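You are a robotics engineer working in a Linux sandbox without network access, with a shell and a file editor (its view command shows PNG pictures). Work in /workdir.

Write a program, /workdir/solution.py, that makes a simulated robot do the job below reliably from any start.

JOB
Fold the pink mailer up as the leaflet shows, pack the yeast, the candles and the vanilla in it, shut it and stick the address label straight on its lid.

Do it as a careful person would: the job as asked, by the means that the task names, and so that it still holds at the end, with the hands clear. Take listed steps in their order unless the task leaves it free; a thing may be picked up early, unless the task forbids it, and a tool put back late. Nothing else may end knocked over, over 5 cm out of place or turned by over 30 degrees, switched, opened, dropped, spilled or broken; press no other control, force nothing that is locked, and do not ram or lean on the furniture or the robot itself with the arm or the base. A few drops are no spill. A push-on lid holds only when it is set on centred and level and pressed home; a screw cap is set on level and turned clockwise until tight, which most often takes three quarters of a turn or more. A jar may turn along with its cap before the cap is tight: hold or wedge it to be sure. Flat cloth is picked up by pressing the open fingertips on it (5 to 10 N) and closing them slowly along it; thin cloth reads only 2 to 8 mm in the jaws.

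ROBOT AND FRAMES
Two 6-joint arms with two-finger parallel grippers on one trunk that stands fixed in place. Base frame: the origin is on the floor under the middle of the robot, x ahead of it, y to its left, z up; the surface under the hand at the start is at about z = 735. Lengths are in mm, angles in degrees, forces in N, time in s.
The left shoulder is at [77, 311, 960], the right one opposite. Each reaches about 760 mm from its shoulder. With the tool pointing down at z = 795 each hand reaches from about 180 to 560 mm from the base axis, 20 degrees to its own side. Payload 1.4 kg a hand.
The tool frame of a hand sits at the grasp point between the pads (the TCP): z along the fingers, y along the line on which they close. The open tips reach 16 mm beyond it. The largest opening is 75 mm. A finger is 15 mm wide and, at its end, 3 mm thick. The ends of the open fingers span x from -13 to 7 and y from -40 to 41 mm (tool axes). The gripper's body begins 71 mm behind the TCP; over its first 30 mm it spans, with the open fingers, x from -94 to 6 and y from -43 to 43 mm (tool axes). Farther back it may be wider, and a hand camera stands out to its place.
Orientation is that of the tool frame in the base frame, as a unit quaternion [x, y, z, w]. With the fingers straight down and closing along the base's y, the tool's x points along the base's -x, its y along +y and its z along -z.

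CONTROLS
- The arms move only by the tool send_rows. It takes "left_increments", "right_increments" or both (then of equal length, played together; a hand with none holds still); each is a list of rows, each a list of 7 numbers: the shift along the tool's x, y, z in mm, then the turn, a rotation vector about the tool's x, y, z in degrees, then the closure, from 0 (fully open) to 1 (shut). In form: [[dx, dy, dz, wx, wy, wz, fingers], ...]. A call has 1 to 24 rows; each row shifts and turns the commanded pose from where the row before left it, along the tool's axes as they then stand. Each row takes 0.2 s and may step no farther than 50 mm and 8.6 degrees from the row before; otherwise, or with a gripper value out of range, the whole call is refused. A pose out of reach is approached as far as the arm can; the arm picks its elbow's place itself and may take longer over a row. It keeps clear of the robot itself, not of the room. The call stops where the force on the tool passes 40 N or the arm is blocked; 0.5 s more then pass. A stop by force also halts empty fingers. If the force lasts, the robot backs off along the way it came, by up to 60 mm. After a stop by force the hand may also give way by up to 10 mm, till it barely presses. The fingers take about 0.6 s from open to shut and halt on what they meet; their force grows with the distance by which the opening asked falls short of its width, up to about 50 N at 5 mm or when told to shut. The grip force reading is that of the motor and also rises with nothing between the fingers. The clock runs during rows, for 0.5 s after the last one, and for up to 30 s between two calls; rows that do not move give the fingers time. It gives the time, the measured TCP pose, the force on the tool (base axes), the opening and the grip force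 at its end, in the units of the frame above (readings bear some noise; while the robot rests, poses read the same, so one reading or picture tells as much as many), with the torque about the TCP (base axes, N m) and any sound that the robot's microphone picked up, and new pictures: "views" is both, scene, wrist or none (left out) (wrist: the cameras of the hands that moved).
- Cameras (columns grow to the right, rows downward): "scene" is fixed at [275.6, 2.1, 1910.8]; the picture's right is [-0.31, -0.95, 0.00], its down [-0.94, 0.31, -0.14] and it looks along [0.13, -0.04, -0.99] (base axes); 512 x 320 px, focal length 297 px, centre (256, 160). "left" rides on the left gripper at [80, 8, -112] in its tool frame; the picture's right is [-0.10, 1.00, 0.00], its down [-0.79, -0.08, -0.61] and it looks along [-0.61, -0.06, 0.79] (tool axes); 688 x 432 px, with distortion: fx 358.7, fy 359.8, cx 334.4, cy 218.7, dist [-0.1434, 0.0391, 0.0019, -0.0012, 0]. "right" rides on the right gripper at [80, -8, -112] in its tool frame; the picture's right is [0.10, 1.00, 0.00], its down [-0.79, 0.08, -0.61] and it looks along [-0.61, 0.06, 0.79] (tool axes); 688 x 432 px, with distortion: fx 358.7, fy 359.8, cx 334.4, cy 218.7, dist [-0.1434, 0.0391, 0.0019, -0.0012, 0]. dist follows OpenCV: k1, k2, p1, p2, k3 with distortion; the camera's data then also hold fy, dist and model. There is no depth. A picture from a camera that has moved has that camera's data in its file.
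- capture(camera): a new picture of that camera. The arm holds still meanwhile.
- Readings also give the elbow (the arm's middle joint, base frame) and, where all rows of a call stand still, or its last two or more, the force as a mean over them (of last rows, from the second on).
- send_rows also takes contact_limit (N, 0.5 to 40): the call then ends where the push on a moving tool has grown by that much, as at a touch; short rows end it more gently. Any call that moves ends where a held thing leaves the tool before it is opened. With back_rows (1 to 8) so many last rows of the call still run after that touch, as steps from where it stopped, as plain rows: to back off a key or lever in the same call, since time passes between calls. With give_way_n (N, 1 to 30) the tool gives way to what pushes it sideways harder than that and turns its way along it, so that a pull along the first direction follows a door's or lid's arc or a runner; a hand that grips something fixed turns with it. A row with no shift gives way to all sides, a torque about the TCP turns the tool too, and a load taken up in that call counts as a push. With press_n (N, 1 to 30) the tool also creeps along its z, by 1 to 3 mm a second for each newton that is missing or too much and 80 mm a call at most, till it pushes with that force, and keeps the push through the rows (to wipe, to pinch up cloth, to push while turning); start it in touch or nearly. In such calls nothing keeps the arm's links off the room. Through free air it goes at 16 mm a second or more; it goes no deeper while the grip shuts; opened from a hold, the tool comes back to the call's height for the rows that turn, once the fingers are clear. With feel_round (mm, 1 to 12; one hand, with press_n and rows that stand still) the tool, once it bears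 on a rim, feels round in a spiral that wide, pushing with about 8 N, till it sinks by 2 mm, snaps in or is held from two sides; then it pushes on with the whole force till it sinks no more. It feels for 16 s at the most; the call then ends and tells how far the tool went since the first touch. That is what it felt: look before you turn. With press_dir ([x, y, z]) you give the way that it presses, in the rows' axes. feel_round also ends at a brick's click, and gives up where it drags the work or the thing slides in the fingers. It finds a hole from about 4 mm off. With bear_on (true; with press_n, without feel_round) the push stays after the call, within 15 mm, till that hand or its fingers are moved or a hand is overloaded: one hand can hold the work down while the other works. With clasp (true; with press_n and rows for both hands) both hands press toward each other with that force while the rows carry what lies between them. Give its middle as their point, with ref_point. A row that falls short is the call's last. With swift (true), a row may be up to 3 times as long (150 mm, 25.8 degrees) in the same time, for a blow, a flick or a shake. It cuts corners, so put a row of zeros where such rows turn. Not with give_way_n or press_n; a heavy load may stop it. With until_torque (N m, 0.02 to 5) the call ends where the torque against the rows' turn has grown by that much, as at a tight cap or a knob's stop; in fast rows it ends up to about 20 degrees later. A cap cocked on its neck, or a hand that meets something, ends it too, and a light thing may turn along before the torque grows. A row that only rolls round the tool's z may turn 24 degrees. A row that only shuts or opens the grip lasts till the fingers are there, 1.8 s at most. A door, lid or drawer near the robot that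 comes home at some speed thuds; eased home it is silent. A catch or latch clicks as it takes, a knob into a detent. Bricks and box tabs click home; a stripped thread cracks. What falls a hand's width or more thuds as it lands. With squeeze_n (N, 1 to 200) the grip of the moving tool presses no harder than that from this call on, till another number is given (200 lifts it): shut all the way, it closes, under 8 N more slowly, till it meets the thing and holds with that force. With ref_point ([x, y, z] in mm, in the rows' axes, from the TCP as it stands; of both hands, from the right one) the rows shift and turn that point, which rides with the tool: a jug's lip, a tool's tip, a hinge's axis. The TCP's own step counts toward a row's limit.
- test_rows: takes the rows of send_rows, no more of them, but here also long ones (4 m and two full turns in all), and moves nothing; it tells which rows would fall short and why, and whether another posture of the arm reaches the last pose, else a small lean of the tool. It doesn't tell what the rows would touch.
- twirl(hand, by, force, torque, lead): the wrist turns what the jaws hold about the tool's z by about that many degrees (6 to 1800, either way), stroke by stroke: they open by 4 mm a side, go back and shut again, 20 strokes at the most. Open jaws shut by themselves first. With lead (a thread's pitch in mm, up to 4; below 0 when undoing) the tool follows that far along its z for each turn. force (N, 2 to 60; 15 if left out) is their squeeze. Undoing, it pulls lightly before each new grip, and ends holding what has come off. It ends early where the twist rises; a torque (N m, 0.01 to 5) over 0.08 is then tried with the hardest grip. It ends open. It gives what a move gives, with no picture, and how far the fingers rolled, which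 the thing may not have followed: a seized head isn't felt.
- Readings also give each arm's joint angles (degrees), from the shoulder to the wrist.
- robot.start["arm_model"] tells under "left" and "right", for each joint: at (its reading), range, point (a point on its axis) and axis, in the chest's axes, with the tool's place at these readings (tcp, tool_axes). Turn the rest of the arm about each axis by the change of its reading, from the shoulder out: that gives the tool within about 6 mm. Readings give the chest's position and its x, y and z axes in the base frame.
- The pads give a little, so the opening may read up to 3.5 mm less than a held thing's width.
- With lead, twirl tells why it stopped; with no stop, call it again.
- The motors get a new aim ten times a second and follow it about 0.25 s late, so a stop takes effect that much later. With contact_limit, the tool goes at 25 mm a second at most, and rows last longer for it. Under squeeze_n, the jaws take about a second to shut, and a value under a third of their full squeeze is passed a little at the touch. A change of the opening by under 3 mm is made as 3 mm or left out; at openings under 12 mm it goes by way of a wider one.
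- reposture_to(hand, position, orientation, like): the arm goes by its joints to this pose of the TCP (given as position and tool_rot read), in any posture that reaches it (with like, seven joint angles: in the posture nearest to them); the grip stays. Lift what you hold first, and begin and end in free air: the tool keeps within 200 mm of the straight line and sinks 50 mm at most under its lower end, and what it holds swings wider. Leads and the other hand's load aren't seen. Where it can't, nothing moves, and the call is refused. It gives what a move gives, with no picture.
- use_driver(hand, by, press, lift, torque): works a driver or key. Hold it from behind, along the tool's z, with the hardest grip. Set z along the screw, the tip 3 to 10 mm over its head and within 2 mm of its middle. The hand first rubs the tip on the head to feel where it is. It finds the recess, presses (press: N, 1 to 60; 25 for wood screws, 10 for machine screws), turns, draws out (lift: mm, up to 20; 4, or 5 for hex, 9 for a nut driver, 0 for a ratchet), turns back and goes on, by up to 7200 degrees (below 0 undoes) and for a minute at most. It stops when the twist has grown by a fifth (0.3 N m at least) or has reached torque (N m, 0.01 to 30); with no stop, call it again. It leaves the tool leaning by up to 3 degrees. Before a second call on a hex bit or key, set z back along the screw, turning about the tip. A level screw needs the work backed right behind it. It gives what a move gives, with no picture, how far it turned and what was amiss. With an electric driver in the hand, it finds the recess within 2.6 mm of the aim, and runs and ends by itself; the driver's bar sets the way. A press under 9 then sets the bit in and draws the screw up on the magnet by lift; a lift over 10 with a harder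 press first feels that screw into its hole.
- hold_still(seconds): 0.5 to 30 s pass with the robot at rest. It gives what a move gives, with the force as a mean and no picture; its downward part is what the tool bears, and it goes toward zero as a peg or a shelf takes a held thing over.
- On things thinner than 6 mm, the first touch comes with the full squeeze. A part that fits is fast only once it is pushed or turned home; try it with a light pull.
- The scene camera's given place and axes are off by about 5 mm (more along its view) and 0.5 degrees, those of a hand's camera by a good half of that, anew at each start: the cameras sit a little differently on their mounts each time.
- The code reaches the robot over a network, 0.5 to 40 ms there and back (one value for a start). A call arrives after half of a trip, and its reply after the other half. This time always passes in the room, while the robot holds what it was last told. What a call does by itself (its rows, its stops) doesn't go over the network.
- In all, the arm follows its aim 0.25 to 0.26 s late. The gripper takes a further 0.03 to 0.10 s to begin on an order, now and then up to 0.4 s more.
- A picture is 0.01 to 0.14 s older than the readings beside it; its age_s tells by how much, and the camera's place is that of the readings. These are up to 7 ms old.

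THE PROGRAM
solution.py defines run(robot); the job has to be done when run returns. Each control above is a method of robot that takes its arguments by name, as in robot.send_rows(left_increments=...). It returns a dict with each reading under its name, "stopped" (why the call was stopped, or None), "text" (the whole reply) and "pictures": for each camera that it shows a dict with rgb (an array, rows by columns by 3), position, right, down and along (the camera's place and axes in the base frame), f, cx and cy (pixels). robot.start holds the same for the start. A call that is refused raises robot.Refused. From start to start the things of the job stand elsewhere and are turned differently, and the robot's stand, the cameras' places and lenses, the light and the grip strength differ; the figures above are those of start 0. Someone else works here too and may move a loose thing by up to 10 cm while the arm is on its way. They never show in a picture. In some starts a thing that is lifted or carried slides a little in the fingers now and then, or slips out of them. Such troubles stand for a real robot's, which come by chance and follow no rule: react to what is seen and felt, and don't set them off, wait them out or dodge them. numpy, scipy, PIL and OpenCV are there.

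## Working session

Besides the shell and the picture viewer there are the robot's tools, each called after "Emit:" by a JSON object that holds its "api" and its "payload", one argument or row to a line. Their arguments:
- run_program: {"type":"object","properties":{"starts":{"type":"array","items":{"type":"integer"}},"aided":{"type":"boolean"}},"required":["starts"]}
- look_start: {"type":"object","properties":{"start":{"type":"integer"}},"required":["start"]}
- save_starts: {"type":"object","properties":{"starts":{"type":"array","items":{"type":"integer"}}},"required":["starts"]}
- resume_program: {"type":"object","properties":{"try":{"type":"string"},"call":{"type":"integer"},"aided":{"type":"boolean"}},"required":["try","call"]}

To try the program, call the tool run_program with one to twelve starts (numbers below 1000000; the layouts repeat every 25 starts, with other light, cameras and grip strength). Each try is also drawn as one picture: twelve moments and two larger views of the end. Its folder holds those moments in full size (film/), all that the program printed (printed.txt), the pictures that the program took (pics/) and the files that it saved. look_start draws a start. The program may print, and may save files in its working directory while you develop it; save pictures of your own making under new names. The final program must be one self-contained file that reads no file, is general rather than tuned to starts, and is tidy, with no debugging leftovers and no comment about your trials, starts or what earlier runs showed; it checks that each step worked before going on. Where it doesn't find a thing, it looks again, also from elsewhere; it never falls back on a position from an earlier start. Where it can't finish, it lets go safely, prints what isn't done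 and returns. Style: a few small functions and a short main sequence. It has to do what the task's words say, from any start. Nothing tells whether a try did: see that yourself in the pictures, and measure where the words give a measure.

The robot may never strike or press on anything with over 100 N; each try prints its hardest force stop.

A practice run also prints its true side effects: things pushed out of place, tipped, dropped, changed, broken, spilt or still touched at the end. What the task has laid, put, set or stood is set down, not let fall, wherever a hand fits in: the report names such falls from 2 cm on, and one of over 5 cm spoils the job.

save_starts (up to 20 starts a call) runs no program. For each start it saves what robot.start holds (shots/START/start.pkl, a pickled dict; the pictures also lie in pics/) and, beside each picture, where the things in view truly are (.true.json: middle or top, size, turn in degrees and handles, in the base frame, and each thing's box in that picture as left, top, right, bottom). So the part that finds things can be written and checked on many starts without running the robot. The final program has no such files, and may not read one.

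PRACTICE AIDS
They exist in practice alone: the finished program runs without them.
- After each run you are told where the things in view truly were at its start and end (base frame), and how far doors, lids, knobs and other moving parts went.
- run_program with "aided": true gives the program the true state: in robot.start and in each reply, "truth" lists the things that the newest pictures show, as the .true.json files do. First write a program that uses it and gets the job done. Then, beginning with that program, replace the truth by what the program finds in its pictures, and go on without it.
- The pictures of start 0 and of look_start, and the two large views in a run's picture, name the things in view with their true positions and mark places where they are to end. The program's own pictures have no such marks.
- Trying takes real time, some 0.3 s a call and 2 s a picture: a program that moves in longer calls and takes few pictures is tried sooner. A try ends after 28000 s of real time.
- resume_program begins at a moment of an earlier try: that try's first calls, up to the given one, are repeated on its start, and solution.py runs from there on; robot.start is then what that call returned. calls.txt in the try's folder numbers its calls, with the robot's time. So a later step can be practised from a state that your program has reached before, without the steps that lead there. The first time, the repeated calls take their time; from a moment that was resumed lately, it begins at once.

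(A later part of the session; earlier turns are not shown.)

Emit:
{"api": "run_program", "payload": {
  "starts": [1,3,5,8,10,12,16,20],
  "aided": true
}}

```text
start 1: the program ran to its end; ended at 771 s after 494 calls; force stops 0; side effects: mo box right front ear is still touched; mo box left inner is still touched; mo box left roll is still touched; picture: runs/078_start1/film.png
truly, at the start (base frame, mm): pink mailer middle [391.0, -69.0, 736.0], turned -83.0 degrees; yeast middle [578.0, 170.0, 745.0], turned 99.0 degrees; pink mailer inside top [395.0, -68.0, 738.0], turned -83.0 degrees; candles middle [449.0, 262.0, 744.0], turned 11.0 degrees; vanilla middle [396.0, 413.0, 744.0], turned -90.0 degrees; address label middle [490.0, -453.0, 810.0], turned -80.0 degrees; pink mailer left inner wall middle [367.0, 138.0, 736.0], turned to 0.0 degrees (shut 90.0, open 0.0); pink mailer left wall top middle [372.0, 101.0, 736.0], turned to 0.0 degrees (shut 90.0, open 0.0); pink mailer left front ear middle [283.0, 42.0, 736.0], turned to -0.0 degrees (shut 90.0, open 0.0); pink mailer left outer wall middle [376.0, 63.0, 736.0], turned to 0.0 degrees (shut 90.0, open 0.0); pink mailer left back ear middle [471.0, 64.0, 736.0], turned to 0.0 degrees (shut 90.0, open 0.0); pink mailer right inner wall middle [415.0, -276.0, 736.0], turned to 0.0 degrees (shut 90.0, open 0.0); label feeder middle [530.0, -446.0, 772.0], turned -80.0 degrees; pink mailer front wall middle [296.0, -80.0, 736.0], turned to 0.0 degrees (shut 90.0, open 0.0); pink mailer right front ear middle [311.0, -202.0, 736.0], turned to -0.0 degrees (shut 90.0, open 0.0); pink mailer right wall top middle [411.0, -239.0, 736.0], turned to 0.0 degrees (shut 90.0, open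 0.0)
truly, at the end (base frame, mm): pink mailer middle [419.0, -42.0, 737.0], turned -93.0 degrees; yeast middle [514.0, 295.0, 745.0], turned 91.0 degrees; pink mailer inside top [423.0, -42.0, 738.0], turned -93.0 degrees; candles middle [401.0, 295.0, 744.0], turned 91.0 degrees; vanilla middle [396.0, 413.0, 744.0], turned -90.0 degrees; address label middle [490.0, -453.0, 810.0], turned -80.0 degrees; pink mailer left outer wall middle [425.0, 56.0, 771.0], turned to 90.0 degrees (shut 90.0, open 0.0); pink mailer left inner wall middle [424.0, 50.0, 771.0], turned to 90.4 degrees (shut 90.0, open 0.0); pink mailer right front ear middle [367.0, -110.0, 770.0], turned to 149.4 degrees (shut 90.0, open 0.0); pink mailer left wall top middle [424.0, 53.0, 806.0], turned to 90.0 degrees (shut 90.0, open 0.0); pink mailer left front ear middle [389.0, 55.0, 771.0], turned to 89.6 degrees (shut 90.0, open 0.0); pink mailer front wall middle [357.0, -39.0, 771.0], turned to 87.8 degrees (shut 90.0, open 0.0); pink mailer left back ear middle [520.0, 76.0, 738.0], turned to 0.1 degrees (shut 90.0, open 0.0); pink mailer right outer wall middle [412.0, -175.0, 737.0], turned to -0.0 degrees (shut 90.0, open 0.0); pink mailer back wall middle [515.0, -47.0, 738.0], turned to 2.8 degrees (shut 90.0, open 0.0); pink mailer right wall top middle [411.0, -213.0, 737.0], turned to 0.1 degrees (shut 90.0, open 0.0)
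truly, parts that move: pink mailer left inner wall turns from 90 (shut) to 0 (open) degrees: 0 at the start, 0 to 134.1 on the way, 90.4 at the end; pink mailer left wall top turns from 90 (shut) to 0 (open) degrees: 0 at the start, 0 to 90 on the way, 90 at the end; pink mailer left front ear turns from 90 (shut) to 0 (open) degrees: -0 at the start, -23.8 to 152.1 on the way, 89.6 at the end; pink mailer left outer wall turns from 90 (shut) to 0 (open) degrees: 0 at the start, 0 to 90.5 on the way, 90 at the end; pink mailer left back ear turns from 90 (shut) to 0 (open) degrees: 0 at the start, 0 to 0.1 on the way, 0.1 at the end; pink mailer right inner wall turns from 90 (shut) to 0 (open) degrees: 0 at the start, 0 to 44.5 on the way, 21 at the end; pink mailer front wall turns from 90 (shut) to 0 (open) degrees: 0 at the start, 0 to 145.1 on the way, 87.8 at the end; pink mailer right front ear turns from 90 (shut) to 0 (open) degrees: -0 at the start, -23.8 to 149.4 on the way, 149.4 at the end
FAILED right_side a pose was out of reach

start 3: the program ran to its end; ended at 139 s after 104 calls; force stops 0; side effects: mo box is still touched; mo box right side is still touched; mo box left side is still touched; picture: runs/078_start3/film.png
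truly, at the start (base frame, mm): pink mailer middle [382.0, 5.0, 736.0], turned -113.0 degrees; yeast middle [298.0, 354.0, 745.0], turned 163.0 degrees; pink mailer inside top [386.0, 4.0, 738.0], turned -113.0 degrees; candles middle [481.0, 305.0, 744.0], turned -7.0 degrees; vanilla middle [388.0, 366.0, 744.0], turned 167.0 degrees; address label middle [472.0, -430.0, 810.0], turned -69.0 degrees; label feeder middle [509.0, -416.0, 772.0], turned -69.0 degrees; pink mailer left front ear middle [344.0, 155.0, 736.0], turned to -0.0 degrees (shut 90.0, open 0.0); pink mailer left inner wall middle [465.0, 196.0, 736.0], turned to 0.0 degrees (shut 90.0, open 0.0); pink mailer left wall top middle [450.0, 162.0, 736.0], turned to 0.0 degrees (shut 90.0, open 0.0); pink mailer left outer wall middle [435.0, 127.0, 736.0], turned to 0.0 degrees (shut 90.0, open 0.0); pink mailer front wall middle [294.0, 43.0, 736.0], turned to 0.0 degrees (shut 90.0, open 0.0); pink mailer right inner wall middle [299.0, -186.0, 737.0], turned to 0.0 degrees (shut 90.0, open 0.0); pink mailer left back ear middle [518.0, 80.0, 736.0], turned to 0.0 degrees (shut 90.0, open 0.0); pink mailer right wall top middle [314.0, -152.0, 737.0], turned to 0.0 degrees (shut 90.0, open 0.0); pink mailer right back ear middle [420.0, -145.0, 736.0], turned to 0.0 degrees (shut 90.0, open 0.0)
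truly, at the end (base frame, mm): pink mailer middle [341.0, 3.0, 736.0], turned -107.0 degrees; yeast middle [298.0, 354.0, 745.0], turned 163.0 degrees; pink mailer inside top [345.0, 2.0, 738.0], turned -107.0 degrees; candles middle [483.0, 323.0, 744.0], turned -89.0 degrees; vanilla middle [388.0, 366.0, 744.0], turned 167.0 degrees; address label middle [472.0, -430.0, 810.0], turned -69.0 degrees; pink mailer right outer wall middle [303.0, -124.0, 736.0], turned to -0.0 degrees (shut 90.0, open 0.0); pink mailer left front ear middle [286.0, 148.0, 737.0], turned to 0.0 degrees (shut 90.0, open 0.0); pink mailer left outer wall middle [380.0, 130.0, 736.0], turned to -0.0 degrees (shut 90.0, open 0.0); pink mailer right wall top middle [292.0, -161.0, 736.0], turned to 0.0 degrees (shut 90.0, open 0.0); pink mailer right back ear middle [397.0, -142.0, 737.0], turned to 0.0 degrees (shut 90.0, open 0.0); pink mailer left wall top middle [391.0, 167.0, 737.0], turned to 0.0 degrees (shut 90.0, open 0.0); pink mailer right inner wall middle [281.0, -196.0, 737.0], turned to 0.0 degrees (shut 90.0, open 0.0); pink mailer front wall middle [250.0, 31.0, 737.0], turned to 0.0 degrees (shut 90.0, open 0.0); pink mailer right front ear middle [215.0, -87.0, 737.0], turned to 0.0 degrees (shut 90.0, open 0.0); pink mailer left inner wall middle [402.0, 202.0, 737.0], turned to 0.0 degrees (shut 90.0, open 0.0)
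truly, parts that move: pink mailer left front ear turns from 90 (shut) to 0 (open) degrees: -0 at the start, -0 to -0 on the way, 0 at the end; pink mailer left inner wall turns from 90 (shut) to 0 (open) degrees: 0 at the start, 0 to 0 on the way, 0 at the end; pink mailer left wall top turns from 90 (shut) to 0 (open) degrees: 0 at the start, 0 to 0 on the way, 0 at the end; pink mailer left outer wall turns from 90 (shut) to 0 (open) degrees: 0 at the start, 0 to 0 on the way, -0 at the end; pink mailer front wall turns from 90 (shut) to 0 (open) degrees: 0 at the start, 0 to 0 on the way, 0 at the end; pink mailer right inner wall turns from 90 (shut) to 0 (open) degrees: 0 at the start, 0 to 0 on the way, 0 at the end; pink mailer left back ear turns from 90 (shut) to 0 (open) degrees: 0 at the start, 0 to 0 on the way, 0 at the end; pink mailer right wall top turns from 90 (shut) to 0 (open) degrees: 0 at the start, 0 to 0 on the way, 0 at the end
FAILED bring_to_station a pose was out of reach

start 5: the program ran to its end; ended at 1218 s after 785 calls; force stops 0; side effects: none; picture: runs/078_start5/film.png
truly, at the start (base frame, mm): pink mailer middle [363.0, -24.0, 736.0], turned -100.0 degrees; yeast middle [548.0, 262.0, 745.0], turned 13.0 degrees; pink mailer inside top [367.0, -25.0, 738.0], turned -100.0 degrees; candles middle [566.0, 140.0, 744.0], turned 83.0 degrees; vanilla middle [385.0, 369.0, 744.0], turned 170.0 degrees; address label middle [566.0, -453.0, 810.0], turned -100.0 degrees; pink mailer left wall top middle [393.0, 144.0, 736.0], turned to 0.0 degrees (shut 90.0, open 0.0); pink mailer left inner wall middle [399.0, 181.0, 736.0], turned to 0.0 degrees (shut 90.0, open 0.0); pink mailer left outer wall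 middle [386.0, 107.0, 736.0], turned to 0.0 degrees (shut 90.0, open 0.0); pink mailer right outer wall middle [341.0, -155.0, 736.0], turned to 0.0 degrees (shut 90.0, open 0.0); pink mailer right front ear middle [249.0, -129.0, 736.0], turned to -0.0 degrees (shut 90.0, open 0.0); pink mailer left front ear middle [291.0, 113.0, 736.0], turned to -0.0 degrees (shut 90.0, open 0.0); pink mailer front wall middle [269.0, -8.0, 736.0], turned to 0.0 degrees (shut 90.0, open 0.0); pink mailer right wall top middle [334.0, -193.0, 736.0], turned to 0.0 degrees (shut 90.0, open 0.0); pink mailer right back ear middle [436.0, -161.0, 736.0], turned to 0.0 degrees (shut 90.0, open 0.0); pink mailer right inner wall middle [328.0, -229.0, 736.0], turned to 0.0 degrees (shut 90.0, open 0.0)
truly, at the end (base frame, mm): pink mailer middle [463.0, -36.0, 737.0], turned -68.0 degrees; yeast middle [449.0, 16.0, 748.0], turned 108.0 degrees; pink mailer inside top [466.0, -35.0, 738.0], turned -68.0 degrees; candles middle [500.0, -79.0, 747.0], turned 113.0 degrees; vanilla middle [477.0, -37.0, 747.0], turned 111.0 degrees; address label middle [455.0, -63.0, 758.0], turned -67.0 degrees; pink mailer right wall top middle [499.0, -125.0, 805.0], turned to 91.3 degrees (shut 90.0, open 0.0); pink mailer right outer wall middle [500.0, -128.0, 771.0], turned to 89.6 degrees (shut 90.0, open 0.0); pink mailer right inner wall middle [497.0, -121.0, 771.0], turned to 88.1 degrees (shut 90.0, open 0.0); pink mailer left wall top middle [426.0, 52.0, 806.0], turned to 89.5 degrees (shut 90.0, open 0.0); pink mailer left outer wall middle [425.0, 55.0, 771.0], turned to 89.6 degrees (shut 90.0, open 0.0); pink mailer left inner wall middle [428.0, 48.0, 772.0], turned to 89.9 degrees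 (shut 90.0, open 0.0); pink mailer front wall middle [406.0, -60.0, 771.0], turned to 90.5 degrees (shut 90.0, open 0.0); pink mailer right back ear middle [597.0, -114.0, 740.0], turned to 1.0 degrees (shut 90.0, open 0.0); pink mailer left back ear middle [503.0, 113.0, 740.0], turned to 0.4 degrees (shut 90.0, open 0.0); label feeder middle [606.0, -460.0, 772.0], turned -100.0 degrees
truly, parts that move: pink mailer left wall top turns from 90 (shut) to 0 (open) degrees: 0 at the start, -0.9 to 91.8 on the way, 89.5 at the end; pink mailer left inner wall turns from 90 (shut) to 0 (open) degrees: 0 at the start, 0 to 136.1 on the way, 89.9 at the end; pink mailer left outer wall turns from 90 (shut) to 0 (open) degrees: 0 at the start, 0 to 90.5 on the way, 89.6 at the end; pink mailer right outer wall turns from 90 (shut) to 0 (open) degrees: 0 at the start, -0.1 to 90.5 on the way, 89.6 at the end; pink mailer right front ear turns from 90 (shut) to 0 (open) degrees: -0 at the start, -27.9 to 154.1 on the way, 89.5 at the end; pink mailer left front ear turns from 90 (shut) to 0 (open) degrees: -0 at the start, -27.9 to 152.7 on the way, 89.5 at the end; pink mailer front wall turns from 90 (shut) to 0 (open) degrees: 0 at the start, 0 to 146.9 on the way, 90.5 at the end; pink mailer right wall top turns from 90 (shut) to 0 (open) degrees: 0 at the start, -1.5 to 92.5 on the way, 91.3 at the end

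start 8: the program ran to its end; ended at 474 s after 318 calls; force stops 0; side effects: mo box is still touched; mo box front is still touched; picture: runs/078_start8/film.png
truly, at the start (base frame, mm): pink mailer middle [411.0, -176.0, 736.0], turned -78.0 degrees; yeast middle [304.0, 128.0, 745.0], turned -82.0 degrees; pink mailer inside top [415.0, -175.0, 738.0], turned -78.0 degrees; candles middle [416.0, 163.0, 744.0], turned 112.0 degrees; vanilla middle [461.0, 253.0, 744.0], turned -14.0 degrees; address label middle [552.0, -428.0, 810.0], turned -102.0 degrees; pink mailer front wall middle [317.0, -196.0, 736.0], turned to 0.0 degrees (shut 90.0, open 0.0); pink mailer left front ear middle [292.0, -76.0, 736.0], turned to -0.0 degrees (shut 90.0, open 0.0); pink mailer left outer wall middle [383.0, -46.0, 736.0], turned to 0.0 degrees (shut 90.0, open 0.0); pink mailer right front ear middle [344.0, -315.0, 736.0], turned to -0.0 degrees (shut 90.0, open 0.0); pink mailer back wall middle [505.0, -155.0, 736.0], turned to -0.0 degrees (shut 90.0, open 0.0); pink mailer right outer wall middle [438.0, -306.0, 736.0], turned to 0.0 degrees (shut 90.0, open 0.0); pink mailer left wall top middle [375.0, -8.0, 736.0], turned to 0.0 degrees (shut 90.0, open 0.0); pink mailer left back ear middle [478.0, -36.0, 736.0], turned to 0.0 degrees (shut 90.0, open 0.0); pink mailer right wall top middle [446.0, -343.0, 736.0], turned to 0.0 degrees (shut 90.0, open 0.0); pink mailer left inner wall middle [367.0, 28.0, 736.0], turned to 0.0 degrees (shut 90.0, open 0.0)
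truly, at the end (base frame, mm): pink mailer middle [407.0, -20.0, 737.0], turned -81.0 degrees; yeast middle [402.0, 376.0, 745.0], turned -89.0 degrees; pink mailer inside top [411.0, -19.0, 738.0], turned -81.0 degrees; candles middle [502.0, 301.0, 744.0], turned 91.0 degrees; address label middle [552.0, -428.0, 810.0], turned -102.0 degrees; pink mailer right front ear middle [333.0, -156.0, 739.0], turned to 0.3 degrees (shut 90.0, open 0.0); pink mailer front wall middle [313.0, -35.0, 739.0], turned to 3.8 degrees (shut 90.0, open 0.0); pink mailer right outer wall middle [428.0, -151.0, 737.0], turned to 0.0 degrees (shut 90.0, open 0.0); pink mailer right wall top middle [434.0, -189.0, 737.0], turned to 0.1 degrees (shut 90.0, open 0.0); pink mailer right inner wall middle [440.0, -223.0, 749.0], turned to 21.2 degrees (shut 90.0, open 0.0); pink mailer left front ear middle [295.0, 86.0, 739.0], turned to 0.0 degrees (shut 90.0, open 0.0); pink mailer right back ear middle [512.0, -127.0, 758.0], turned to 0.0 degrees (shut 90.0, open 0.0); pink mailer back wall middle [494.0, -6.0, 759.0], turned to 41.4 degrees (shut 90.0, open 0.0); pink mailer left inner wall middle [375.0, 183.0, 749.0], turned to 20.8 degrees (shut 90.0, open 0.0); pink mailer left outer wall middle [386.0, 111.0, 737.0], turned to 0.0 degrees (shut 90.0, open 0.0); pink mailer left wall top middle [381.0, 149.0, 737.0], turned to 0.1 degrees (shut 90.0, open 0.0)
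truly, parts that move: pink mailer front wall turns from 90 (shut) to 0 (open) degrees: 0 at the start, 0 to 3.8 on the way, 3.8 at the end; pink mailer left front ear turns from 90 (shut) to 0 (open) degrees: -0 at the start, -0 to -0 on the way, 0 at the end; pink mailer left outer wall turns from 90 (shut) to 0 (open) degrees: 0 at the start, 0 to 0.1 on the way, 0 at the end; pink mailer right front ear turns from 90 (shut) to 0 (open) degrees: -0 at the start, -0 to 0.3 on the way, 0.3 at the end; pink mailer back wall turns from 90 (shut) to 0 (open) degrees: -0 at the start, -0 to 94.2 on the way, 41.4 at the end; pink mailer right outer wall turns from 90 (shut) to 0 (open) degrees: 0 at the start, -0.1 to 0 on the way, 0 at the end; pink mailer left wall top turns from 90 (shut) to 0 (open) degrees: 0 at the start, 0 to 0.3 on the way, 0.1 at the end; pink mailer left back ear turns from 90 (shut) to 0 (open) degrees: 0 at the start, 0 to 0 on the way, 0 at the end
FAILED raise_front the right hand does not reach [364. -84. 738.]

start 10: the program ran to its end; ended at 237 s after 169 calls; force stops 0; side effects: mo box front is still touched; picture: runs/078_start10/film.png
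truly, at the start (base frame, mm): pink mailer middle [457.0, -227.0, 736.0], turned 28.0 degrees; yeast middle [320.0, 173.0, 745.0], turned -141.0 degrees; pink mailer inside top [455.0, -223.0, 738.0], turned 28.0 degrees; candles middle [419.0, 194.0, 744.0], turned 1.0 degrees; vanilla middle [576.0, 197.0, 744.0], turned 154.0 degrees; address label middle [385.0, -492.0, 810.0], turned -118.0 degrees; pink mailer left back ear middle [305.0, -201.0, 736.0], turned to 0.0 degrees (shut 90.0, open 0.0); pink mailer left outer wall middle [340.0, -290.0, 736.0], turned to 0.0 degrees (shut 90.0, open 0.0); pink mailer left wall top middle [307.0, -308.0, 736.0], turned to 0.0 degrees (shut 90.0, open 0.0); pink mailer left inner wall middle [274.0, -325.0, 736.0], turned to 0.0 degrees (shut 90.0, open 0.0); pink mailer back wall middle [412.0, -142.0, 736.0], turned to -0.0 degrees (shut 90.0, open 0.0); pink mailer left lid wing middle [268.0, -112.0, 736.0], turned to 0.0 degrees (shut 90.0, open 0.0); pink mailer left front ear middle [394.0, -368.0, 736.0], turned to -0.0 degrees (shut 90.0, open 0.0); pink mailer lid middle [367.0, -59.0, 736.0], turned to -0.0 degrees (shut 90.0, open 0.0); pink mailer front wall middle [503.0, -311.0, 736.0], turned to 0.0 degrees (shut 90.0, open 0.0); pink mailer right back ear middle [520.0, -85.0, 736.0], turned to 0.0 degrees (shut 90.0, open 0.0)
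truly, at the end (base frame, mm): pink mailer middle [432.0, -175.0, 737.0], turned -4.0 degrees; yeast middle [608.0, 254.0, 745.0], turned -90.0 degrees; pink mailer inside top [433.0, -171.0, 738.0], turned -4.0 degrees; candles middle [404.0, 254.0, 744.0], turned 90.0 degrees; vanilla middle [509.0, 253.0, 744.0], turned 91.0 degrees; address label middle [385.0, -492.0, 810.0], turned -118.0 degrees; pink mailer front wall middle [425.0, -270.0, 736.0], turned to 0.0 degrees (shut 90.0, open 0.0); pink mailer back wall middle [440.0, -79.0, 737.0], turned to -0.0 degrees (shut 90.0, open 0.0); pink mailer left front ear middle [303.0, -260.0, 737.0], turned to 0.0 degrees (shut 90.0, open 0.0); pink mailer lid middle [447.0, 15.0, 737.0], turned to 0.0 degrees (shut 90.0, open 0.0); pink mailer left outer wall middle [300.0, -165.0, 737.0], turned to 0.0 degrees (shut 90.0, open 0.0); pink mailer right back ear middle [562.0, -90.0, 737.0], turned to 0.0 degrees (shut 90.0, open 0.0); pink mailer right lid wing middle [559.0, 7.0, 737.0], turned to 0.1 degrees (shut 90.0, open 0.0); pink mailer left wall top middle [262.0, -162.0, 737.0], turned to -0.0 degrees (shut 90.0, open 0.0); pink mailer left back ear middle [317.0, -71.0, 737.0], turned to 0.1 degrees (shut 90.0, open 0.0); pink mailer left lid wing middle [334.0, 24.0, 737.0], turned to 0.1 degrees (shut 90.0, open 0.0)
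truly, parts that move: pink mailer left back ear turns from 90 (shut) to 0 (open) degrees: 0 at the start, 0 to 0.1 on the way, 0.1 at the end; pink mailer left outer wall turns from 90 (shut) to 0 (open) degrees: 0 at the start, 0 to 0 on the way, 0 at the end; pink mailer left wall top turns from 90 (shut) to 0 (open) degrees: 0 at the start, 0 to 0 on the way, -0 at the end; pink mailer left inner wall turns from 90 (shut) to 0 (open) degrees: 0 at the start, 0 to 0 on the way, 0 at the end; pink mailer back wall turns from 90 (shut) to 0 (open) degrees: -0 at the start, -0 to -0 on the way, -0 at the end; pink mailer left lid wing turns from 90 (shut) to 0 (open) degrees: 0 at the start, 0 to 0.1 on the way, 0.1 at the end; pink mailer left front ear turns from 90 (shut) to 0 (open) degrees: -0 at the start, -0 to -0 on the way, 0 at the end; pink mailer lid turns from 90 (shut) to 0 (open) degrees: -0 at the start, -0 to -0 on the way, 0 at the end
FAILED bring_to_station the left hand does not reach [545.  83. 856.]

start 12: the program ran to its end; ended at 236 s after 165 calls; force stops 0; side effects: mo box is still touched; mo box front is still touched; mo box right side is still touched; picture: runs/078_start12/film.png
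truly, at the start (base frame, mm): pink mailer middle [447.0, -50.0, 736.0], turned 119.0 degrees; yeast middle [507.0, 299.0, 745.0], turned -166.0 degrees; pink mailer inside top [444.0, -52.0, 738.0], turned 119.0 degrees; candles middle [430.0, 240.0, 744.0], turned -8.0 degrees; vanilla middle [379.0, 360.0, 744.0], turned 115.0 degrees; address label middle [318.0, -480.0, 810.0], turned -104.0 degrees; label feeder middle [357.0, -490.0, 772.0], turned -104.0 degrees; pink mailer right inner wall middle [347.0, 132.0, 736.0], turned to 0.0 degrees (shut 90.0, open 0.0); pink mailer right wall top middle [365.0, 100.0, 736.0], turned to 0.0 degrees (shut 90.0, open 0.0); pink mailer right outer wall middle [383.0, 66.0, 736.0], turned to 0.0 degrees (shut 90.0, open 0.0); pink mailer right front ear middle [471.0, 103.0, 736.0], turned to -0.0 degrees (shut 90.0, open 0.0); pink mailer right back ear middle [305.0, 12.0, 736.0], turned to 0.0 degrees (shut 90.0, open 0.0); pink mailer left lid wing middle [334.0, -241.0, 736.0], turned to 0.0 degrees (shut 90.0, open 0.0); pink mailer left back ear middle [423.0, -203.0, 736.0], turned to 0.0 degrees (shut 90.0, open 0.0); pink mailer front wall middle [531.0, -4.0, 736.0], turned to 0.0 degrees (shut 90.0, open 0.0); pink mailer right lid wing middle [225.0, -43.0, 736.0], turned to 0.0 degrees (shut 90.0, open 0.0)
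truly, at the end (base frame, mm): pink mailer middle [331.0, -45.0, 736.0], turned -116.0 degrees; yeast middle [507.0, 299.0, 745.0], turned -166.0 degrees; pink mailer inside top [335.0, -47.0, 738.0], turned -116.0 degrees; candles middle [393.0, 252.0, 744.0], turned -90.0 degrees; vanilla middle [379.0, 360.0, 744.0], turned 115.0 degrees; address label middle [318.0, -480.0, 810.0], turned -104.0 degrees; pink mailer right back ear middle [362.0, -197.0, 737.0], turned to 0.2 degrees (shut 90.0, open 0.0); pink mailer left front ear middle [301.0, 107.0, 737.0], turned to 0.1 degrees (shut 90.0, open 0.0); pink mailer right outer wall middle [272.0, -164.0, 736.0], turned to -0.0 degrees (shut 90.0, open 0.0); pink mailer front wall middle [246.0, -2.0, 737.0], turned to 0.0 degrees (shut 90.0, open 0.0); pink mailer left outer wall middle [390.0, 74.0, 737.0], turned to 0.0 degrees (shut 90.0, open 0.0); pink mailer right wall top middle [256.0, -198.0, 737.0], turned to 0.1 degrees (shut 90.0, open 0.0); pink mailer back wall middle [418.0, -88.0, 736.0], turned to 0.0 degrees (shut 90.0, open 0.0); pink mailer right inner wall middle [239.0, -231.0, 737.0], turned to 0.1 degrees (shut 90.0, open 0.0); pink mailer left wall top middle [407.0, 108.0, 737.0], turned to -0.0 degrees (shut 90.0, open 0.0); pink mailer right lid wing middle [452.0, -231.0, 737.0], turned to 0.1 degrees (shut 90.0, open 0.0)
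truly, parts that move: pink mailer right inner wall turns from 90 (shut) to 0 (open) degrees: 0 at the start, 0 to 0.1 on the way, 0.1 at the end; pink mailer right wall top turns from 90 (shut) to 0 (open) degrees: 0 at the start, 0 to 0.1 on the way, 0.1 at the end; pink mailer right outer wall turns from 90 (shut) to 0 (open) degrees: 0 at the start, 0 to 0 on the way, -0 at the end; pink mailer right front ear turns from 90 (shut) to 0 (open) degrees: -0 at the start, -0 to 0.1 on the way, 0.1 at the end; pink mailer right back ear turns from 90 (shut) to 0 (open) degrees: 0 at the start, 0 to 0.2 on the way, 0.2 at the end; pink mailer left lid wing turns from 90 (shut) to 0 (open) degrees: 0 at the start, 0 to 0.1 on the way, 0.1 at the end; pink mailer left back ear turns from 90 (shut) to 0 (open) degrees: 0 at the start, 0 to 0.1 on the way, 0.1 at the end; pink mailer front wall turns from 90 (shut) to 0 (open) degrees: 0 at the start, 0 to 0.1 on the way, 0 at the end
FAILED bring_to_station a pose was out of reach

start 16: the program ran to its end; ended at 507 s after 332 calls; force stops 1, the hardest at 41 N; side effects: none; picture: runs/078_start16/film.png
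truly, at the start (base frame, mm): pink mailer middle [423.0, -97.0, 736.0], turned -66.0 degrees; yeast middle [325.0, 271.0, 745.0], turned 148.0 degrees; pink mailer inside top [426.0, -95.0, 738.0], turned -66.0 degrees; candles middle [470.0, 403.0, 744.0], turned -42.0 degrees; vanilla middle [480.0, 281.0, 744.0], turned -64.0 degrees; address label middle [447.0, -411.0, 810.0], turned -126.0 degrees; pink mailer left inner wall middle [337.0, 93.0, 736.0], turned to 0.0 degrees (shut 90.0, open 0.0); pink mailer left wall top middle [353.0, 59.0, 736.0], turned to 0.0 degrees (shut 90.0, open 0.0); pink mailer left outer wall middle [368.0, 25.0, 736.0], turned to 0.0 degrees (shut 90.0, open 0.0); pink mailer left back ear middle [459.0, 54.0, 736.0], turned to 0.0 degrees (shut 90.0, open 0.0); pink mailer left lid wing middle [551.0, 85.0, 736.0], turned to 0.0 degrees (shut 90.0, open 0.0); pink mailer left front ear middle [286.0, -23.0, 736.0], turned to -0.0 degrees (shut 90.0, open 0.0); label feeder middle [480.0, -435.0, 772.0], turned -126.0 degrees; pink mailer back wall middle [510.0, -57.0, 736.0], turned to -0.0 degrees (shut 90.0, open 0.0); pink mailer right front ear middle [386.0, -247.0, 736.0], turned to -0.0 degrees (shut 90.0, open 0.0); pink mailer lid middle [596.0, -19.0, 736.0], turned to -0.0 degrees (shut 90.0, open 0.0)
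truly, at the end (base frame, mm): pink mailer middle [406.0, -25.0, 737.0], turned -85.0 degrees; yeast middle [540.0, 298.0, 745.0], turned 90.0 degrees; pink mailer inside top [410.0, -25.0, 738.0], turned -85.0 degrees; candles middle [470.0, 403.0, 744.0], turned -42.0 degrees; vanilla middle [440.0, 302.0, 744.0], turned -89.0 degrees; address label middle [447.0, -411.0, 810.0], turned -126.0 degrees; pink mailer back wall middle [493.0, -18.0, 759.0], turned to 39.8 degrees (shut 90.0, open 0.0); pink mailer right front ear middle [324.0, -155.0, 748.0], turned to 0.4 degrees (shut 90.0, open 0.0); pink mailer front wall middle [312.0, -33.0, 748.0], turned to 20.5 degrees (shut 90.0, open 0.0); pink mailer left back ear middle [482.0, 104.0, 758.0], turned to 0.0 degrees (shut 90.0, open 0.0); pink mailer left outer wall middle [394.0, 107.0, 736.0], turned to -0.0 degrees (shut 90.0, open 0.0); pink mailer left wall top middle [391.0, 145.0, 737.0], turned to 0.2 degrees (shut 90.0, open 0.0); pink mailer lid middle [566.0, -12.0, 819.0], turned to -0.3 degrees (shut 90.0, open 0.0); pink mailer left front ear middle [303.0, 89.0, 748.0], turned to 0.2 degrees (shut 90.0, open 0.0); pink mailer right back ear middle [502.0, -140.0, 758.0], turned to 0.9 degrees (shut 90.0, open 0.0); pink mailer left lid wing middle [556.0, 101.0, 819.0], turned to 0.0 degrees (shut 90.0, open 0.0)
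truly, parts that move: pink mailer left inner wall turns from 90 (shut) to 0 (open) degrees: 0 at the start, -0.1 to 44.3 on the way, 21.1 at the end; pink mailer left wall top turns from 90 (shut) to 0 (open) degrees: 0 at the start, -0.1 to 0.2 on the way, 0.2 at the end; pink mailer left outer wall turns from 90 (shut) to 0 (open) degrees: 0 at the start, 0 to 0.3 on the way, -0 at the end; pink mailer left back ear turns from 90 (shut) to 0 (open) degrees: 0 at the start, 0 to 0 on the way, 0 at the end; pink mailer left lid wing turns from 90 (shut) to 0 (open) degrees: 0 at the start, 0 to 0 on the way, 0 at the end; pink mailer left front ear turns from 90 (shut) to 0 (open) degrees: -0 at the start, -0 to 0.2 on the way, 0.2 at the end; pink mailer back wall turns from 90 (shut) to 0 (open) degrees: -0 at the start, -0 to 91.5 on the way, 39.8 at the end; pink mailer right front ear turns from 90 (shut) to 0 (open) degrees: -0 at the start, -0 to 0.5 on the way, 0.4 at the end
FAILED raise_front stopped in row 2 (right hand): the force on the tool passed its limit at 41 N (the readings are from after the stop); the commanded pose is now the measured one

start 20: the program ran to its end; ended at 516 s after 345 calls; force stops 2, the hardest at 44 N; side effects: mo box is still touched; picture: runs/078_start20/film.png
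truly, at the start (base frame, mm): pink mailer middle [342.0, -192.0, 736.0], turned -112.0 degrees; yeast middle [298.0, 50.0, 745.0], turned -136.0 degrees; pink mailer inside top [346.0, -194.0, 738.0], turned -112.0 degrees; candles middle [451.0, 266.0, 744.0], turned 44.0 degrees; vanilla middle [283.0, 217.0, 744.0], turned 24.0 degrees; address label middle [473.0, -581.0, 810.0], turned -92.0 degrees; pink mailer front wall middle [253.0, -157.0, 736.0], turned to 0.0 degrees (shut 90.0, open 0.0); pink mailer back wall middle [431.0, -228.0, 736.0], turned to -0.0 degrees (shut 90.0, open 0.0); pink mailer right outer wall middle [293.0, -316.0, 736.0], turned to 0.0 degrees (shut 90.0, open 0.0); pink mailer right front ear middle [209.0, -271.0, 736.0], turned to -0.0 degrees (shut 90.0, open 0.0); pink mailer right back ear middle [384.0, -341.0, 736.0], turned to 0.0 degrees (shut 90.0, open 0.0); pink mailer right wall top middle [279.0, -351.0, 736.0], turned to 0.0 degrees (shut 90.0, open 0.0); pink mailer left outer wall middle [392.0, -69.0, 736.0], turned to 0.0 degrees (shut 90.0, open 0.0); pink mailer left front ear middle [300.0, -43.0, 736.0], turned to -0.0 degrees (shut 90.0, open 0.0); pink mailer left back ear middle [476.0, -114.0, 736.0], turned to 0.0 degrees (shut 90.0, open 0.0); pink mailer right inner wall middle [265.0, -385.0, 736.0], turned to 0.0 degrees (shut 90.0, open 0.0)
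truly, at the end (base frame, mm): pink mailer middle [399.0, -72.0, 737.0], turned -83.0 degrees; yeast middle [606.0, 252.0, 745.0], turned -89.0 degrees; pink mailer inside top [403.0, -72.0, 738.0], turned -83.0 degrees; candles middle [413.0, 254.0, 744.0], turned 91.0 degrees; vanilla middle [514.0, 253.0, 744.0], turned 91.0 degrees; address label middle [473.0, -581.0, 810.0], turned -92.0 degrees; pink mailer back wall middle [487.0, -61.0, 758.0], turned to 38.1 degrees (shut 90.0, open 0.0); pink mailer right front ear middle [323.0, -205.0, 748.0], turned to 0.0 degrees (shut 90.0, open 0.0); pink mailer front wall middle [306.0, -84.0, 749.0], turned to 20.8 degrees (shut 90.0, open 0.0); pink mailer left back ear middle [471.0, 60.0, 757.0], turned to 0.0 degrees (shut 90.0, open 0.0); pink mailer left outer wall middle [383.0, 60.0, 737.0], turned to 0.0 degrees (shut 90.0, open 0.0); pink mailer left wall top middle [378.0, 97.0, 737.0], turned to 0.1 degrees (shut 90.0, open 0.0); pink mailer lid middle [562.0, -52.0, 815.0], turned to -0.8 degrees (shut 90.0, open 0.0); pink mailer left front ear middle [292.0, 38.0, 748.0], turned to 0.0 degrees (shut 90.0, open 0.0); pink mailer right back ear middle [502.0, -183.0, 757.0], turned to -0.1 degrees (shut 90.0, open 0.0); pink mailer left lid wing middle [548.0, 60.0, 816.0], turned to -0.0 degrees (shut 90.0, open 0.0)
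truly, parts that move: pink mailer front wall turns from 90 (shut) to 0 (open) degrees: 0 at the start, 0 to 43.1 on the way, 20.8 at the end; pink mailer back wall turns from 90 (shut) to 0 (open) degrees: -0 at the start, -0 to 93.9 on the way, 38.1 at the end; pink mailer right outer wall turns from 90 (shut) to 0 (open) degrees: 0 at the start, 0 to 0 on the way, 0 at the end; pink mailer right front ear turns from 90 (shut) to 0 (open) degrees: -0 at the start, -0 to 0.1 on the way, 0 at the end; pink mailer right back ear turns from 90 (shut) to 0 (open) degrees: 0 at the start, -0.1 to 2.5 on the way, -0.1 at the end; pink mailer right wall top turns from 90 (shut) to 0 (open) degrees: 0 at the start, -0.1 to 0.2 on the way, 0.1 at the end; pink mailer left outer wall turns from 90 (shut) to 0 (open) degrees: 0 at the start, -0.1 to 0.1 on the way, 0 at the end; pink mailer left front ear turns from 90 (shut) to 0 (open) degrees: -0 at the start, -0 to -0 on the way, 0 at the end
FAILED raise_front stopped in row 6 (right hand): the force on the tool passed its limit at 44 N (the readings are from after the stop); the commanded pose is now the measured one
```

```bash
cd /workdir; for d in runs/078*; do echo $d; grep -E "^(FAILED|END)|TEXT" $d/log.txt | grep -v "heard" | cut -c1-220 | tail -4; done
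```

```text
runs/078_start1
FAILED right_side #494 a pose was out of reach ['right_side', 'turn_ear', 'go', 'play', 'send'] M423,-41 y-3 t0 B=3 F=88 Li=90 Lo=90 Lt=90 eLF=90 eRF=149
runs/078_start10
  #85 TEXT stopped in row 10 (left hand): the held thing left the tool; the commanded pose is now the measured one
FAILED bring_to_station #169 the left hand does not reach [545.  83. 856.] ['bring_to_station', 'drag', 'withdraw', 'travel', 'play', 'command'] M456,-177 y86 t0
runs/078_start12
FAILED bring_to_station #165 a pose was out of reach ['bring_to_station', 'drag', 'slide', 'play', 'send'] M328,-41 y-26 t0
runs/078_start16
  #224 TEXT stopped in row 14 (left hand): the held thing left the tool; the commanded pose is now the measured one
  #332 TEXT stopped in row 2 (right hand): the force on the tool passed its limit at 41 N (the readings are from after the stop); the commanded pose is now the measured one
FAILED raise_front #332 stopped in row 2 (right hand): the force on the tool passed its limit at 41 N (the readings are from after the stop); the commanded pose is now the measured one ['raise_front', 'stroke', 'go', 'pl
runs/078_start20
  #73 TEXT stopped in row 2 (left hand): the force on the tool passed its limit at 40 N (the readings are from after the stop); the commanded pose is now the measured one
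  #345 TEXT stopped in row 6 (right hand): the force on the tool passed its limit at 44 N (the readings are from after the stop); the commanded pose is now the measured one
FAILED raise_front #345 stopped in row 6 (right hand): the force on the tool passed its limit at 44 N (the readings are from after the stop); the commanded pose is now the measured one ['raise_front', 'stroke', 'go', 'pl
runs/078_start3
FAILED bring_to_station #104 a pose was out of reach ['bring_to_station', 'drag', 'slide', 'play', 'send'] M339,0 y-18 t0
runs/078_start5
  #531 TEXT stopped in row 3 (right hand): the held thing left the tool; the commanded pose is now the measured one
  #532 TEXT stopped in row 2 (right hand): the held thing left the tool; the commanded pose is now the measured one
  #533 TEXT stopped in row 2 (right hand): the held thing left the tool; the commanded pose is now the measured one
END t=1218 M470,-38 y22 t0
runs/078_start8
FAILED raise_front #318 the right hand does not reach [364. -84. 738.] ['raise_front', 'crease', 'go', 'play', 'command'] M409,-17 y8 t0 B=41 F=4 Li=21 Ri=21
```

```bash
cd /workdir; for s in 1 5 8 16 20; do echo "## $s"; sed -n '/== break_creases/,/== raise_back/p' runs/078_start$s/log.txt | grep -v -E "(back|front) [0-9]+ r" | cut -c1-150 | head -24; done
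```

```text
## 1
== break_creases  resume call 192  t=262
  #197 pinched l tip -7,168,3 err -7,0,0 F 0,-2,25 w 69.8 M388,-34 y1 t0
  #200 rolled l tip -4,172,4 err -4,4,1 F 1,0,23 w 62.0 M388,-34 y1 t0 Li=45
held True
#210 look8 [388.6 -34.1   1.4] off [0.9 0.2 0. ] Li=22 
  #216 pinched r tip -6,168,2 err -6,0,-1 F 0,-3,24 w 71.6 M388,-36 y1 t0 Li=22
  #219 rolled r tip -3,172,1 err -3,5,-2 F 1,0,24 w 62.3 M388,-36 y1 t0 Li=22 Ri=44
held True
#229 look9 [388.8 -36.1   1.4] off [1.1 0.2 0.1] Li=22 Ri=22 
  #233 pinched r tip 54,115,2 err -1,1,-1 F 1,-1,27 w 67.6 M388,-36 y1 t0 Li=22 Ri=22
  #236 rolled r tip 53,111,-2 err -3,-3,-5 F 1,-1,21 w 55.2 M387,-35 y1 t0 B=2 Li=22 Ri=22
held False
#246 look10 [385.1 -36.1   1. ] off [-1.6 -0.7 -0.3] B=2(+18) Li=22(+4) Ri=22(+3) the mailer is not to be seen as it should be
== lift_back  resume call 247  t=370
stroke True
  #263 back left r tip 235,121,119 err 0,1,-4 F 3,0,-0 w 0.0 M387,-35 y1 t0 B=2
  #267 slide l tip 391,-25,7 err -9,2,4 F -10,2,25 w 0.0 M387,-35 y1 t0 B=2
  #268 slide l tip 400,-26,6 err -12,1,-0 F -12,2,28 w 0.0 M396,-37 y1 t0 B=2
  #269 slide l tip 426,-28,6 err 0,-1,-0 F -11,-0,26 w 0.0 M419,-39 y2 t0 B=3
#278 look11 [418.9 -40.5   1.7] off [ 0.1 -1.3 -0.7] B=3(+38) Li=22(+3) Ri=21(+3) the mailer is not to be seen as it should be
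== raise_front  resume call 279  t=422
  #283 pinched r tip -56,58,4 err -1,-2,1 F 1,-0,23 w 71.6 M420,-38 y2 t0 B=2 Li=22 Ri=21
  #286 rolled r tip -59,62,2 err -3,2,-1 F -1,-1,22 w 64.5 M420,-38 y2 t0 B=2 F=43 Li=22 Ri=21
held True
## 5
== break_creases  resume call 190  t=252
  #195 pinched l tip -8,168,2 err -8,0,-1 F -0,-1,26 w 69.9 M380,-44 y-2 t0
  #198 rolled l tip -5,172,4 err -5,4,1 F -1,2,24 w 62.9 M380,-44 y-2 t0 Li=44
  #199 TEXT stopped in row 11 (left hand): the held thing left the tool; the commanded pose is now the measured one
held True
#209 look8 [382.1 -45.   -2.1] off [ 2.5 -0.2 -0. ] Li=16 
  #215 pinched r tip -6,169,2 err -6,1,-1 F -1,-0,27 w 69.9 M380,-45 y-2 t0 Li=16
  #218 rolled r tip -2,173,4 err -2,5,1 F 0,1,22 w 62.9 M380,-45 y-2 t0 Li=16 Ri=45
  #219 TEXT stopped in row 10 (right hand): the held thing left the tool; the commanded pose is now the measured one
held True
#229 look9 [380.7 -45.4  -2.5] off [ 2.2 -2.7  0.6] Li=16 Ri=16(-3) 
  #234 pinched r tip 51,115,6 err -4,1,3 F -0,0,28 w 70.7 M379,-43 y-3 t0 Ri=16
  #237 rolled r tip 51,116,0 err -4,2,-3 F -1,-1,23 w 54.8 M378,-43 y-3 t0 B=3 Li=16 Ri=16
held False
#247 look10 [379.9 -42.4  -2.7] off [2.3 0.3 0.4] B=3(+17) Li=16 Ri=16(+4) the mailer is not to be seen as it should be
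== lift_back  resume call 248  t=362
stroke True
  #264 back left r tip 232,123,112 err -2,3,-10 F 0,-0,-1 w 0.0 M378,-43 y-1 t0 B=4
  #268 slide l tip 381,-34,7 err -10,0,4 F -12,2,27 w 0.0 M379,-43 y-1 t0 B=4
  #269 slide l tip 398,-36,7 err -6,-1,-0 F -13,1,28 w 0.0 M394,-45 y-1 t0 B=4
  #270 slide l tip 420,-35,7 err 1,-1,-0 F -12,1,28 w 0.0 M414,-45 y-1 t0 B=4
#279 look11 [415.3 -46.7  -1.2] off [ 1.8 -1.8 -0.1] B=4(+41) Li=17(+3) Ri=17 the mailer is not to be seen as it should be
== raise_front  resume call 280  t=413
  #285 pinched r tip -59,63,3 err -4,3,0 F -0,-0,26 w 69.9 M413,-45 y-2 t0 B=3 Li=17 Ri=17
## 8
== break_creases  resume call 226  t=302
  #229 pinched l tip -4,168,3 err -4,-0,-0 F 2,-3,23 w 70.4 M377,-21 y0 t0
  #232 rolled l tip -3,168,3 err -3,0,-0 F 1,-0,22 w 62.3 M377,-24 y0 t0 Li=44
held True
#242 look9 [376.6 -23.    0.4] off [-0.1  0.7  0.1] Li=21 
  #248 pinched r tip -5,168,4 err -5,0,1 F -2,1,28 w 73.3 M377,-24 y0 t0 Li=21
  #251 rolled r tip -3,170,5 err -3,4,2 F -2,2,26 w 62.3 M377,-22 y0 t0 Li=21 Ri=45
held True
#261 look10 [376.6 -23.2   0.1] off [-0.1 -1.5 -0.2] Li=21 Ri=22 
  #265 pinched r tip 50,116,8 err -5,2,5 F -1,1,30 w 69.8 M378,-22 y0 t0 Li=21 Ri=22
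  #268 rolled r tip 51,119,-0 err -4,5,-3 F -3,1,24 w 54.5 M375,-21 y0 t0 B=7 Li=21 Ri=22
held False
#278 look11 [375.1 -21.5   0.2] off [ 0.3 -0.8 -0.1] B=7(+21) Li=21 Ri=22 the mailer is not to be seen as it should be
== lift_back  resume call 279  t=407
stroke True
  #296 back left r tip 233,124,117 err -2,4,-5 F -1,0,0 w 0.0 M378,-14 y7 t0 B=44
  #300 slide l tip 384,-3,5 err -5,4,2 F -10,-2,25 w 0.0 M381,-13 y7 t0 B=43
  #301 slide l tip 391,-4,5 err -11,3,-1 F -11,2,28 w 0.0 M388,-14 y7 t0 B=42
  #302 slide l tip 414,-7,5 err -0,0,-0 F -12,1,26 w 0.0 M410,-17 y8 t0 B=41
#311 look12 [409.8 -16.2   8.5] off [0.  0.9 0.2] B=41 Li=21 Ri=21 
== raise_front  resume call 312  t=458
  #317 pinched r tip -58,63,5 err -3,3,2 F 0,1,28 w 73.1 M409,-17 y8 t0 B=41 Li=21 Ri=21
FAILED raise_front #318 the right hand does not reach [364. -84. 738.] ['raise_front', 'crease', 'go', 'play', 'command'] M409,-17 y8 t0 B=41 F=4 Li=2
## 16
== break_creases  resume call 217  t=298
  #220 pinched l tip -3,169,3 err -3,1,-0 F 1,-2,25 w 71.1 M375,-23 y2 t0
  #223 rolled l tip -2,171,3 err -2,4,-0 F 0,0,23 w 63.1 M375,-23 y2 t0 Li=44
  #224 TEXT stopped in row 14 (left hand): the held thing left the tool; the commanded pose is now the measured one
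held True
#234 look9 [375.  -22.3   2. ] off [0.4 0.6 0.2] Li=22(-3) 
  #238 pinched r tip -4,170,3 err -4,2,0 F -1,-3,27 w 72.8 M375,-24 y2 t0 Li=22
  #241 rolled r tip -2,171,5 err -2,5,2 F -0,2,23 w 62.4 M375,-22 y2 t0 Li=22 Ri=46
held True
#251 look10 [376.2 -23.4   1.6] off [ 1.6 -1.5 -0.2] Li=22(-4) Ri=22(-3) 
  #257 pinched r tip 54,115,7 err -2,1,4 F -1,-1,28 w 67.2 M376,-22 y2 t0 Li=22 Ri=22
  #260 rolled r tip 57,117,3 err 0,3,0 F 1,-1,24 w 61.7 M375,-22 y2 t0 B=52 Ri=22 eRB=4
held True
#270 look11 [388.6 -26.9   1.5] off [ 8.  -3.  -0.2] B=21(+3) Li=21(+7) Ri=22(+7) the mailer is not to be seen as it should be
== lift_back  resume call 271  t=406
stroke True
  #289 back left r tip 232,122,118 err -2,2,-4 F 4,0,-1 w 0.0 M379,-21 y5 t0 B=43
  #293 slide l tip 390,-10,7 err -4,3,4 F -11,1,23 w 0.0 M383,-20 y4 t0 B=42
  #294 slide l tip 400,-12,6 err -7,1,-1 F -11,2,25 w 0.0 M393,-22 y5 t0 B=41
  #295 slide l tip 418,-13,6 err -0,0,-0 F -12,-1,26 w 0.0 M410,-23 y5 t0 B=40
#304 look12 [410.2 -21.6   5. ] off [0.6 1.5 0.3] B=40 Li=21(-5) Ri=22 
== raise_front  resume call 305  t=460
  #310 pinched r tip -61,65,3 err -5,5,0 F 1,0,26 w 69.2 M409,-23 y5 t0 B=40 Li=21 Ri=22
  #313 rolled r tip -62,63,7 err -5,3,4 F -1,-1,26 w 64.4 M409,-23 y5 t0 B=40 F=43 Li=21 Ri=22
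## 20
== break_creases  resume call 232  t=310
  #237 pinched l tip -4,168,4 err -4,0,1 F -2,-0,26 w 71.2 M359,-70 y-1 t0
  #240 rolled l tip -4,171,6 err -4,3,3 F 1,-0,24 w 62.4 M359,-71 y-1 t0 Li=45
held True
#250 look9 [360.9 -70.2  -0.6] off [1.6 0.5 0.3] Li=22 
  #256 pinched r tip -4,169,4 err -4,1,1 F -3,-2,29 w 70.4 M359,-72 y-1 t0 Li=22
  #259 rolled r tip -1,173,6 err -1,5,3 F -2,0,27 w 61.6 M359,-72 y-1 t0 Li=22 Ri=45
held True
#269 look10 [360.7 -73.2  -0.9] off [ 1.3 -1.5 -0.1] Li=22 Ri=22 
  #275 pinched r tip 50,117,8 err -5,3,5 F -3,0,30 w 70.4 M360,-72 y-1 t0 Li=22 Ri=22
  #278 rolled r tip 50,118,-1 err -4,4,-4 F -1,-0,24 w 54.4 M358,-72 y-1 t0 B=5 Li=22 Ri=22
held False
#288 look11 [359.  -67.9  -1.3] off [-0.3  3.8 -0.4] B=5(+18) Li=22 Ri=22(+5) the mailer is not to be seen as it should be
== lift_back  resume call 289  t=419
stroke True
  #306 back left r tip 232,120,116 err -3,-0,-7 F 1,0,-2 w 0.0 M362,-68 y7 t0 B=36
  #310 slide l tip 371,-59,9 err -7,0,6 F -12,-1,25 w 0.0 M367,-67 y7 t0 B=36
  #311 slide l tip 388,-62,9 err -6,-3,-1 F -11,2,26 w 0.0 M384,-70 y7 t0 B=37
  #312 slide l tip 410,-61,9 err 1,-2,-1 F -10,-0,25 w 0.0 M405,-70 y7 t0 B=38
#321 look12 [406.1 -68.7   7.2] off [0.7 0.9 0. ] B=38 Li=21(-4) Ri=21 
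== raise_front  resume call 322  t=472
  #326 pinched r tip -59,64,4 err -4,4,1 F 1,1,28 w 72.8 M404,-70 y7 t0 B=38 Li=21 Ri=21
  #329 rolled r tip -61,63,7 err -7,3,5 F -2,0,25 w 64.4 M404,-70 y7 t0 B=38 F=43 Li=21 Ri=21
held True
```

```bash
cd /workdir; for s in 1 3 5 8 10 12 16 20; do echo -n "$s: "; ls -l --time-style=+%H:%M runs/078_start$s/look*.pkl | awk '{printf "%s ",$6}'; echo; done; grep "^==" runs/078_start5/log.txt | awk '{printf "%s %s %s; ",$2,$5,$6}'; nproc; ls runs/078_start5 | tr '\n' ' '
```

```text
1: 14:22 14:24 14:25 14:27 14:28 14:29 14:30 14:32 14:33 14:34 14:36 14:37 14:39 14:41 14:42 14:44 14:45 14:48 
3: 14:23 14:24 14:25 14:26 
5: 14:23 14:24 14:25 14:27 14:28 14:29 14:31 14:32 14:33 14:35 14:37 14:38 14:39 14:41 14:42 14:44 14:46 14:48 14:50 14:53 14:55 14:57 14:59 15:01 15:02 15:02 15:07 
8: 14:22 14:24 14:25 14:27 14:29 14:30 14:31 14:32 14:33 14:35 14:36 14:38 
10: 14:23 14:24 14:25 14:29 
12: 14:22 14:24 14:25 14:26 14:27 14:29 14:30 
16: 14:23 14:24 14:26 14:27 14:29 14:30 14:31 14:32 14:34 14:35 14:36 14:38 14:39 
20: 14:22 14:23 14:25 14:27 14:29 14:30 14:31 14:32 14:34 14:35 14:36 14:38 14:39 
survey 1 t=0; clear_station 77 t=97; bring_to_station 110 t=140; recalibrate 126 t=166; break_creases 190 t=252; lift_back 248 t=362; raise_front 280 t=413; raise_back 333 t=489; turn_back_ears 360 t=543; left_side 426 t=635; right_side 480 t=729; pack 548 t=835; fold_flap 607 t=921; fold_wings 635 t=962; shut 694 t=1053; swing 720 t=1088; label_box 732 t=1106; 2
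calls.txt film film.png log.txt look01.pkl look02.pkl look03.pkl look04.pkl look05.pkl look06.pkl look07.pkl look08.pkl look09.pkl look10.pkl look11.pkl look12.pkl look13.pkl look14.pkl look15.pkl look16.pkl look17.pkl look18.pkl look19.pkl look20.pkl look21.pkl look22.pkl look23.pkl look24.pkl look25.pkl look26.pkl look27.pkl pics points.pkl printed.txt solution.py start.pkl 
```

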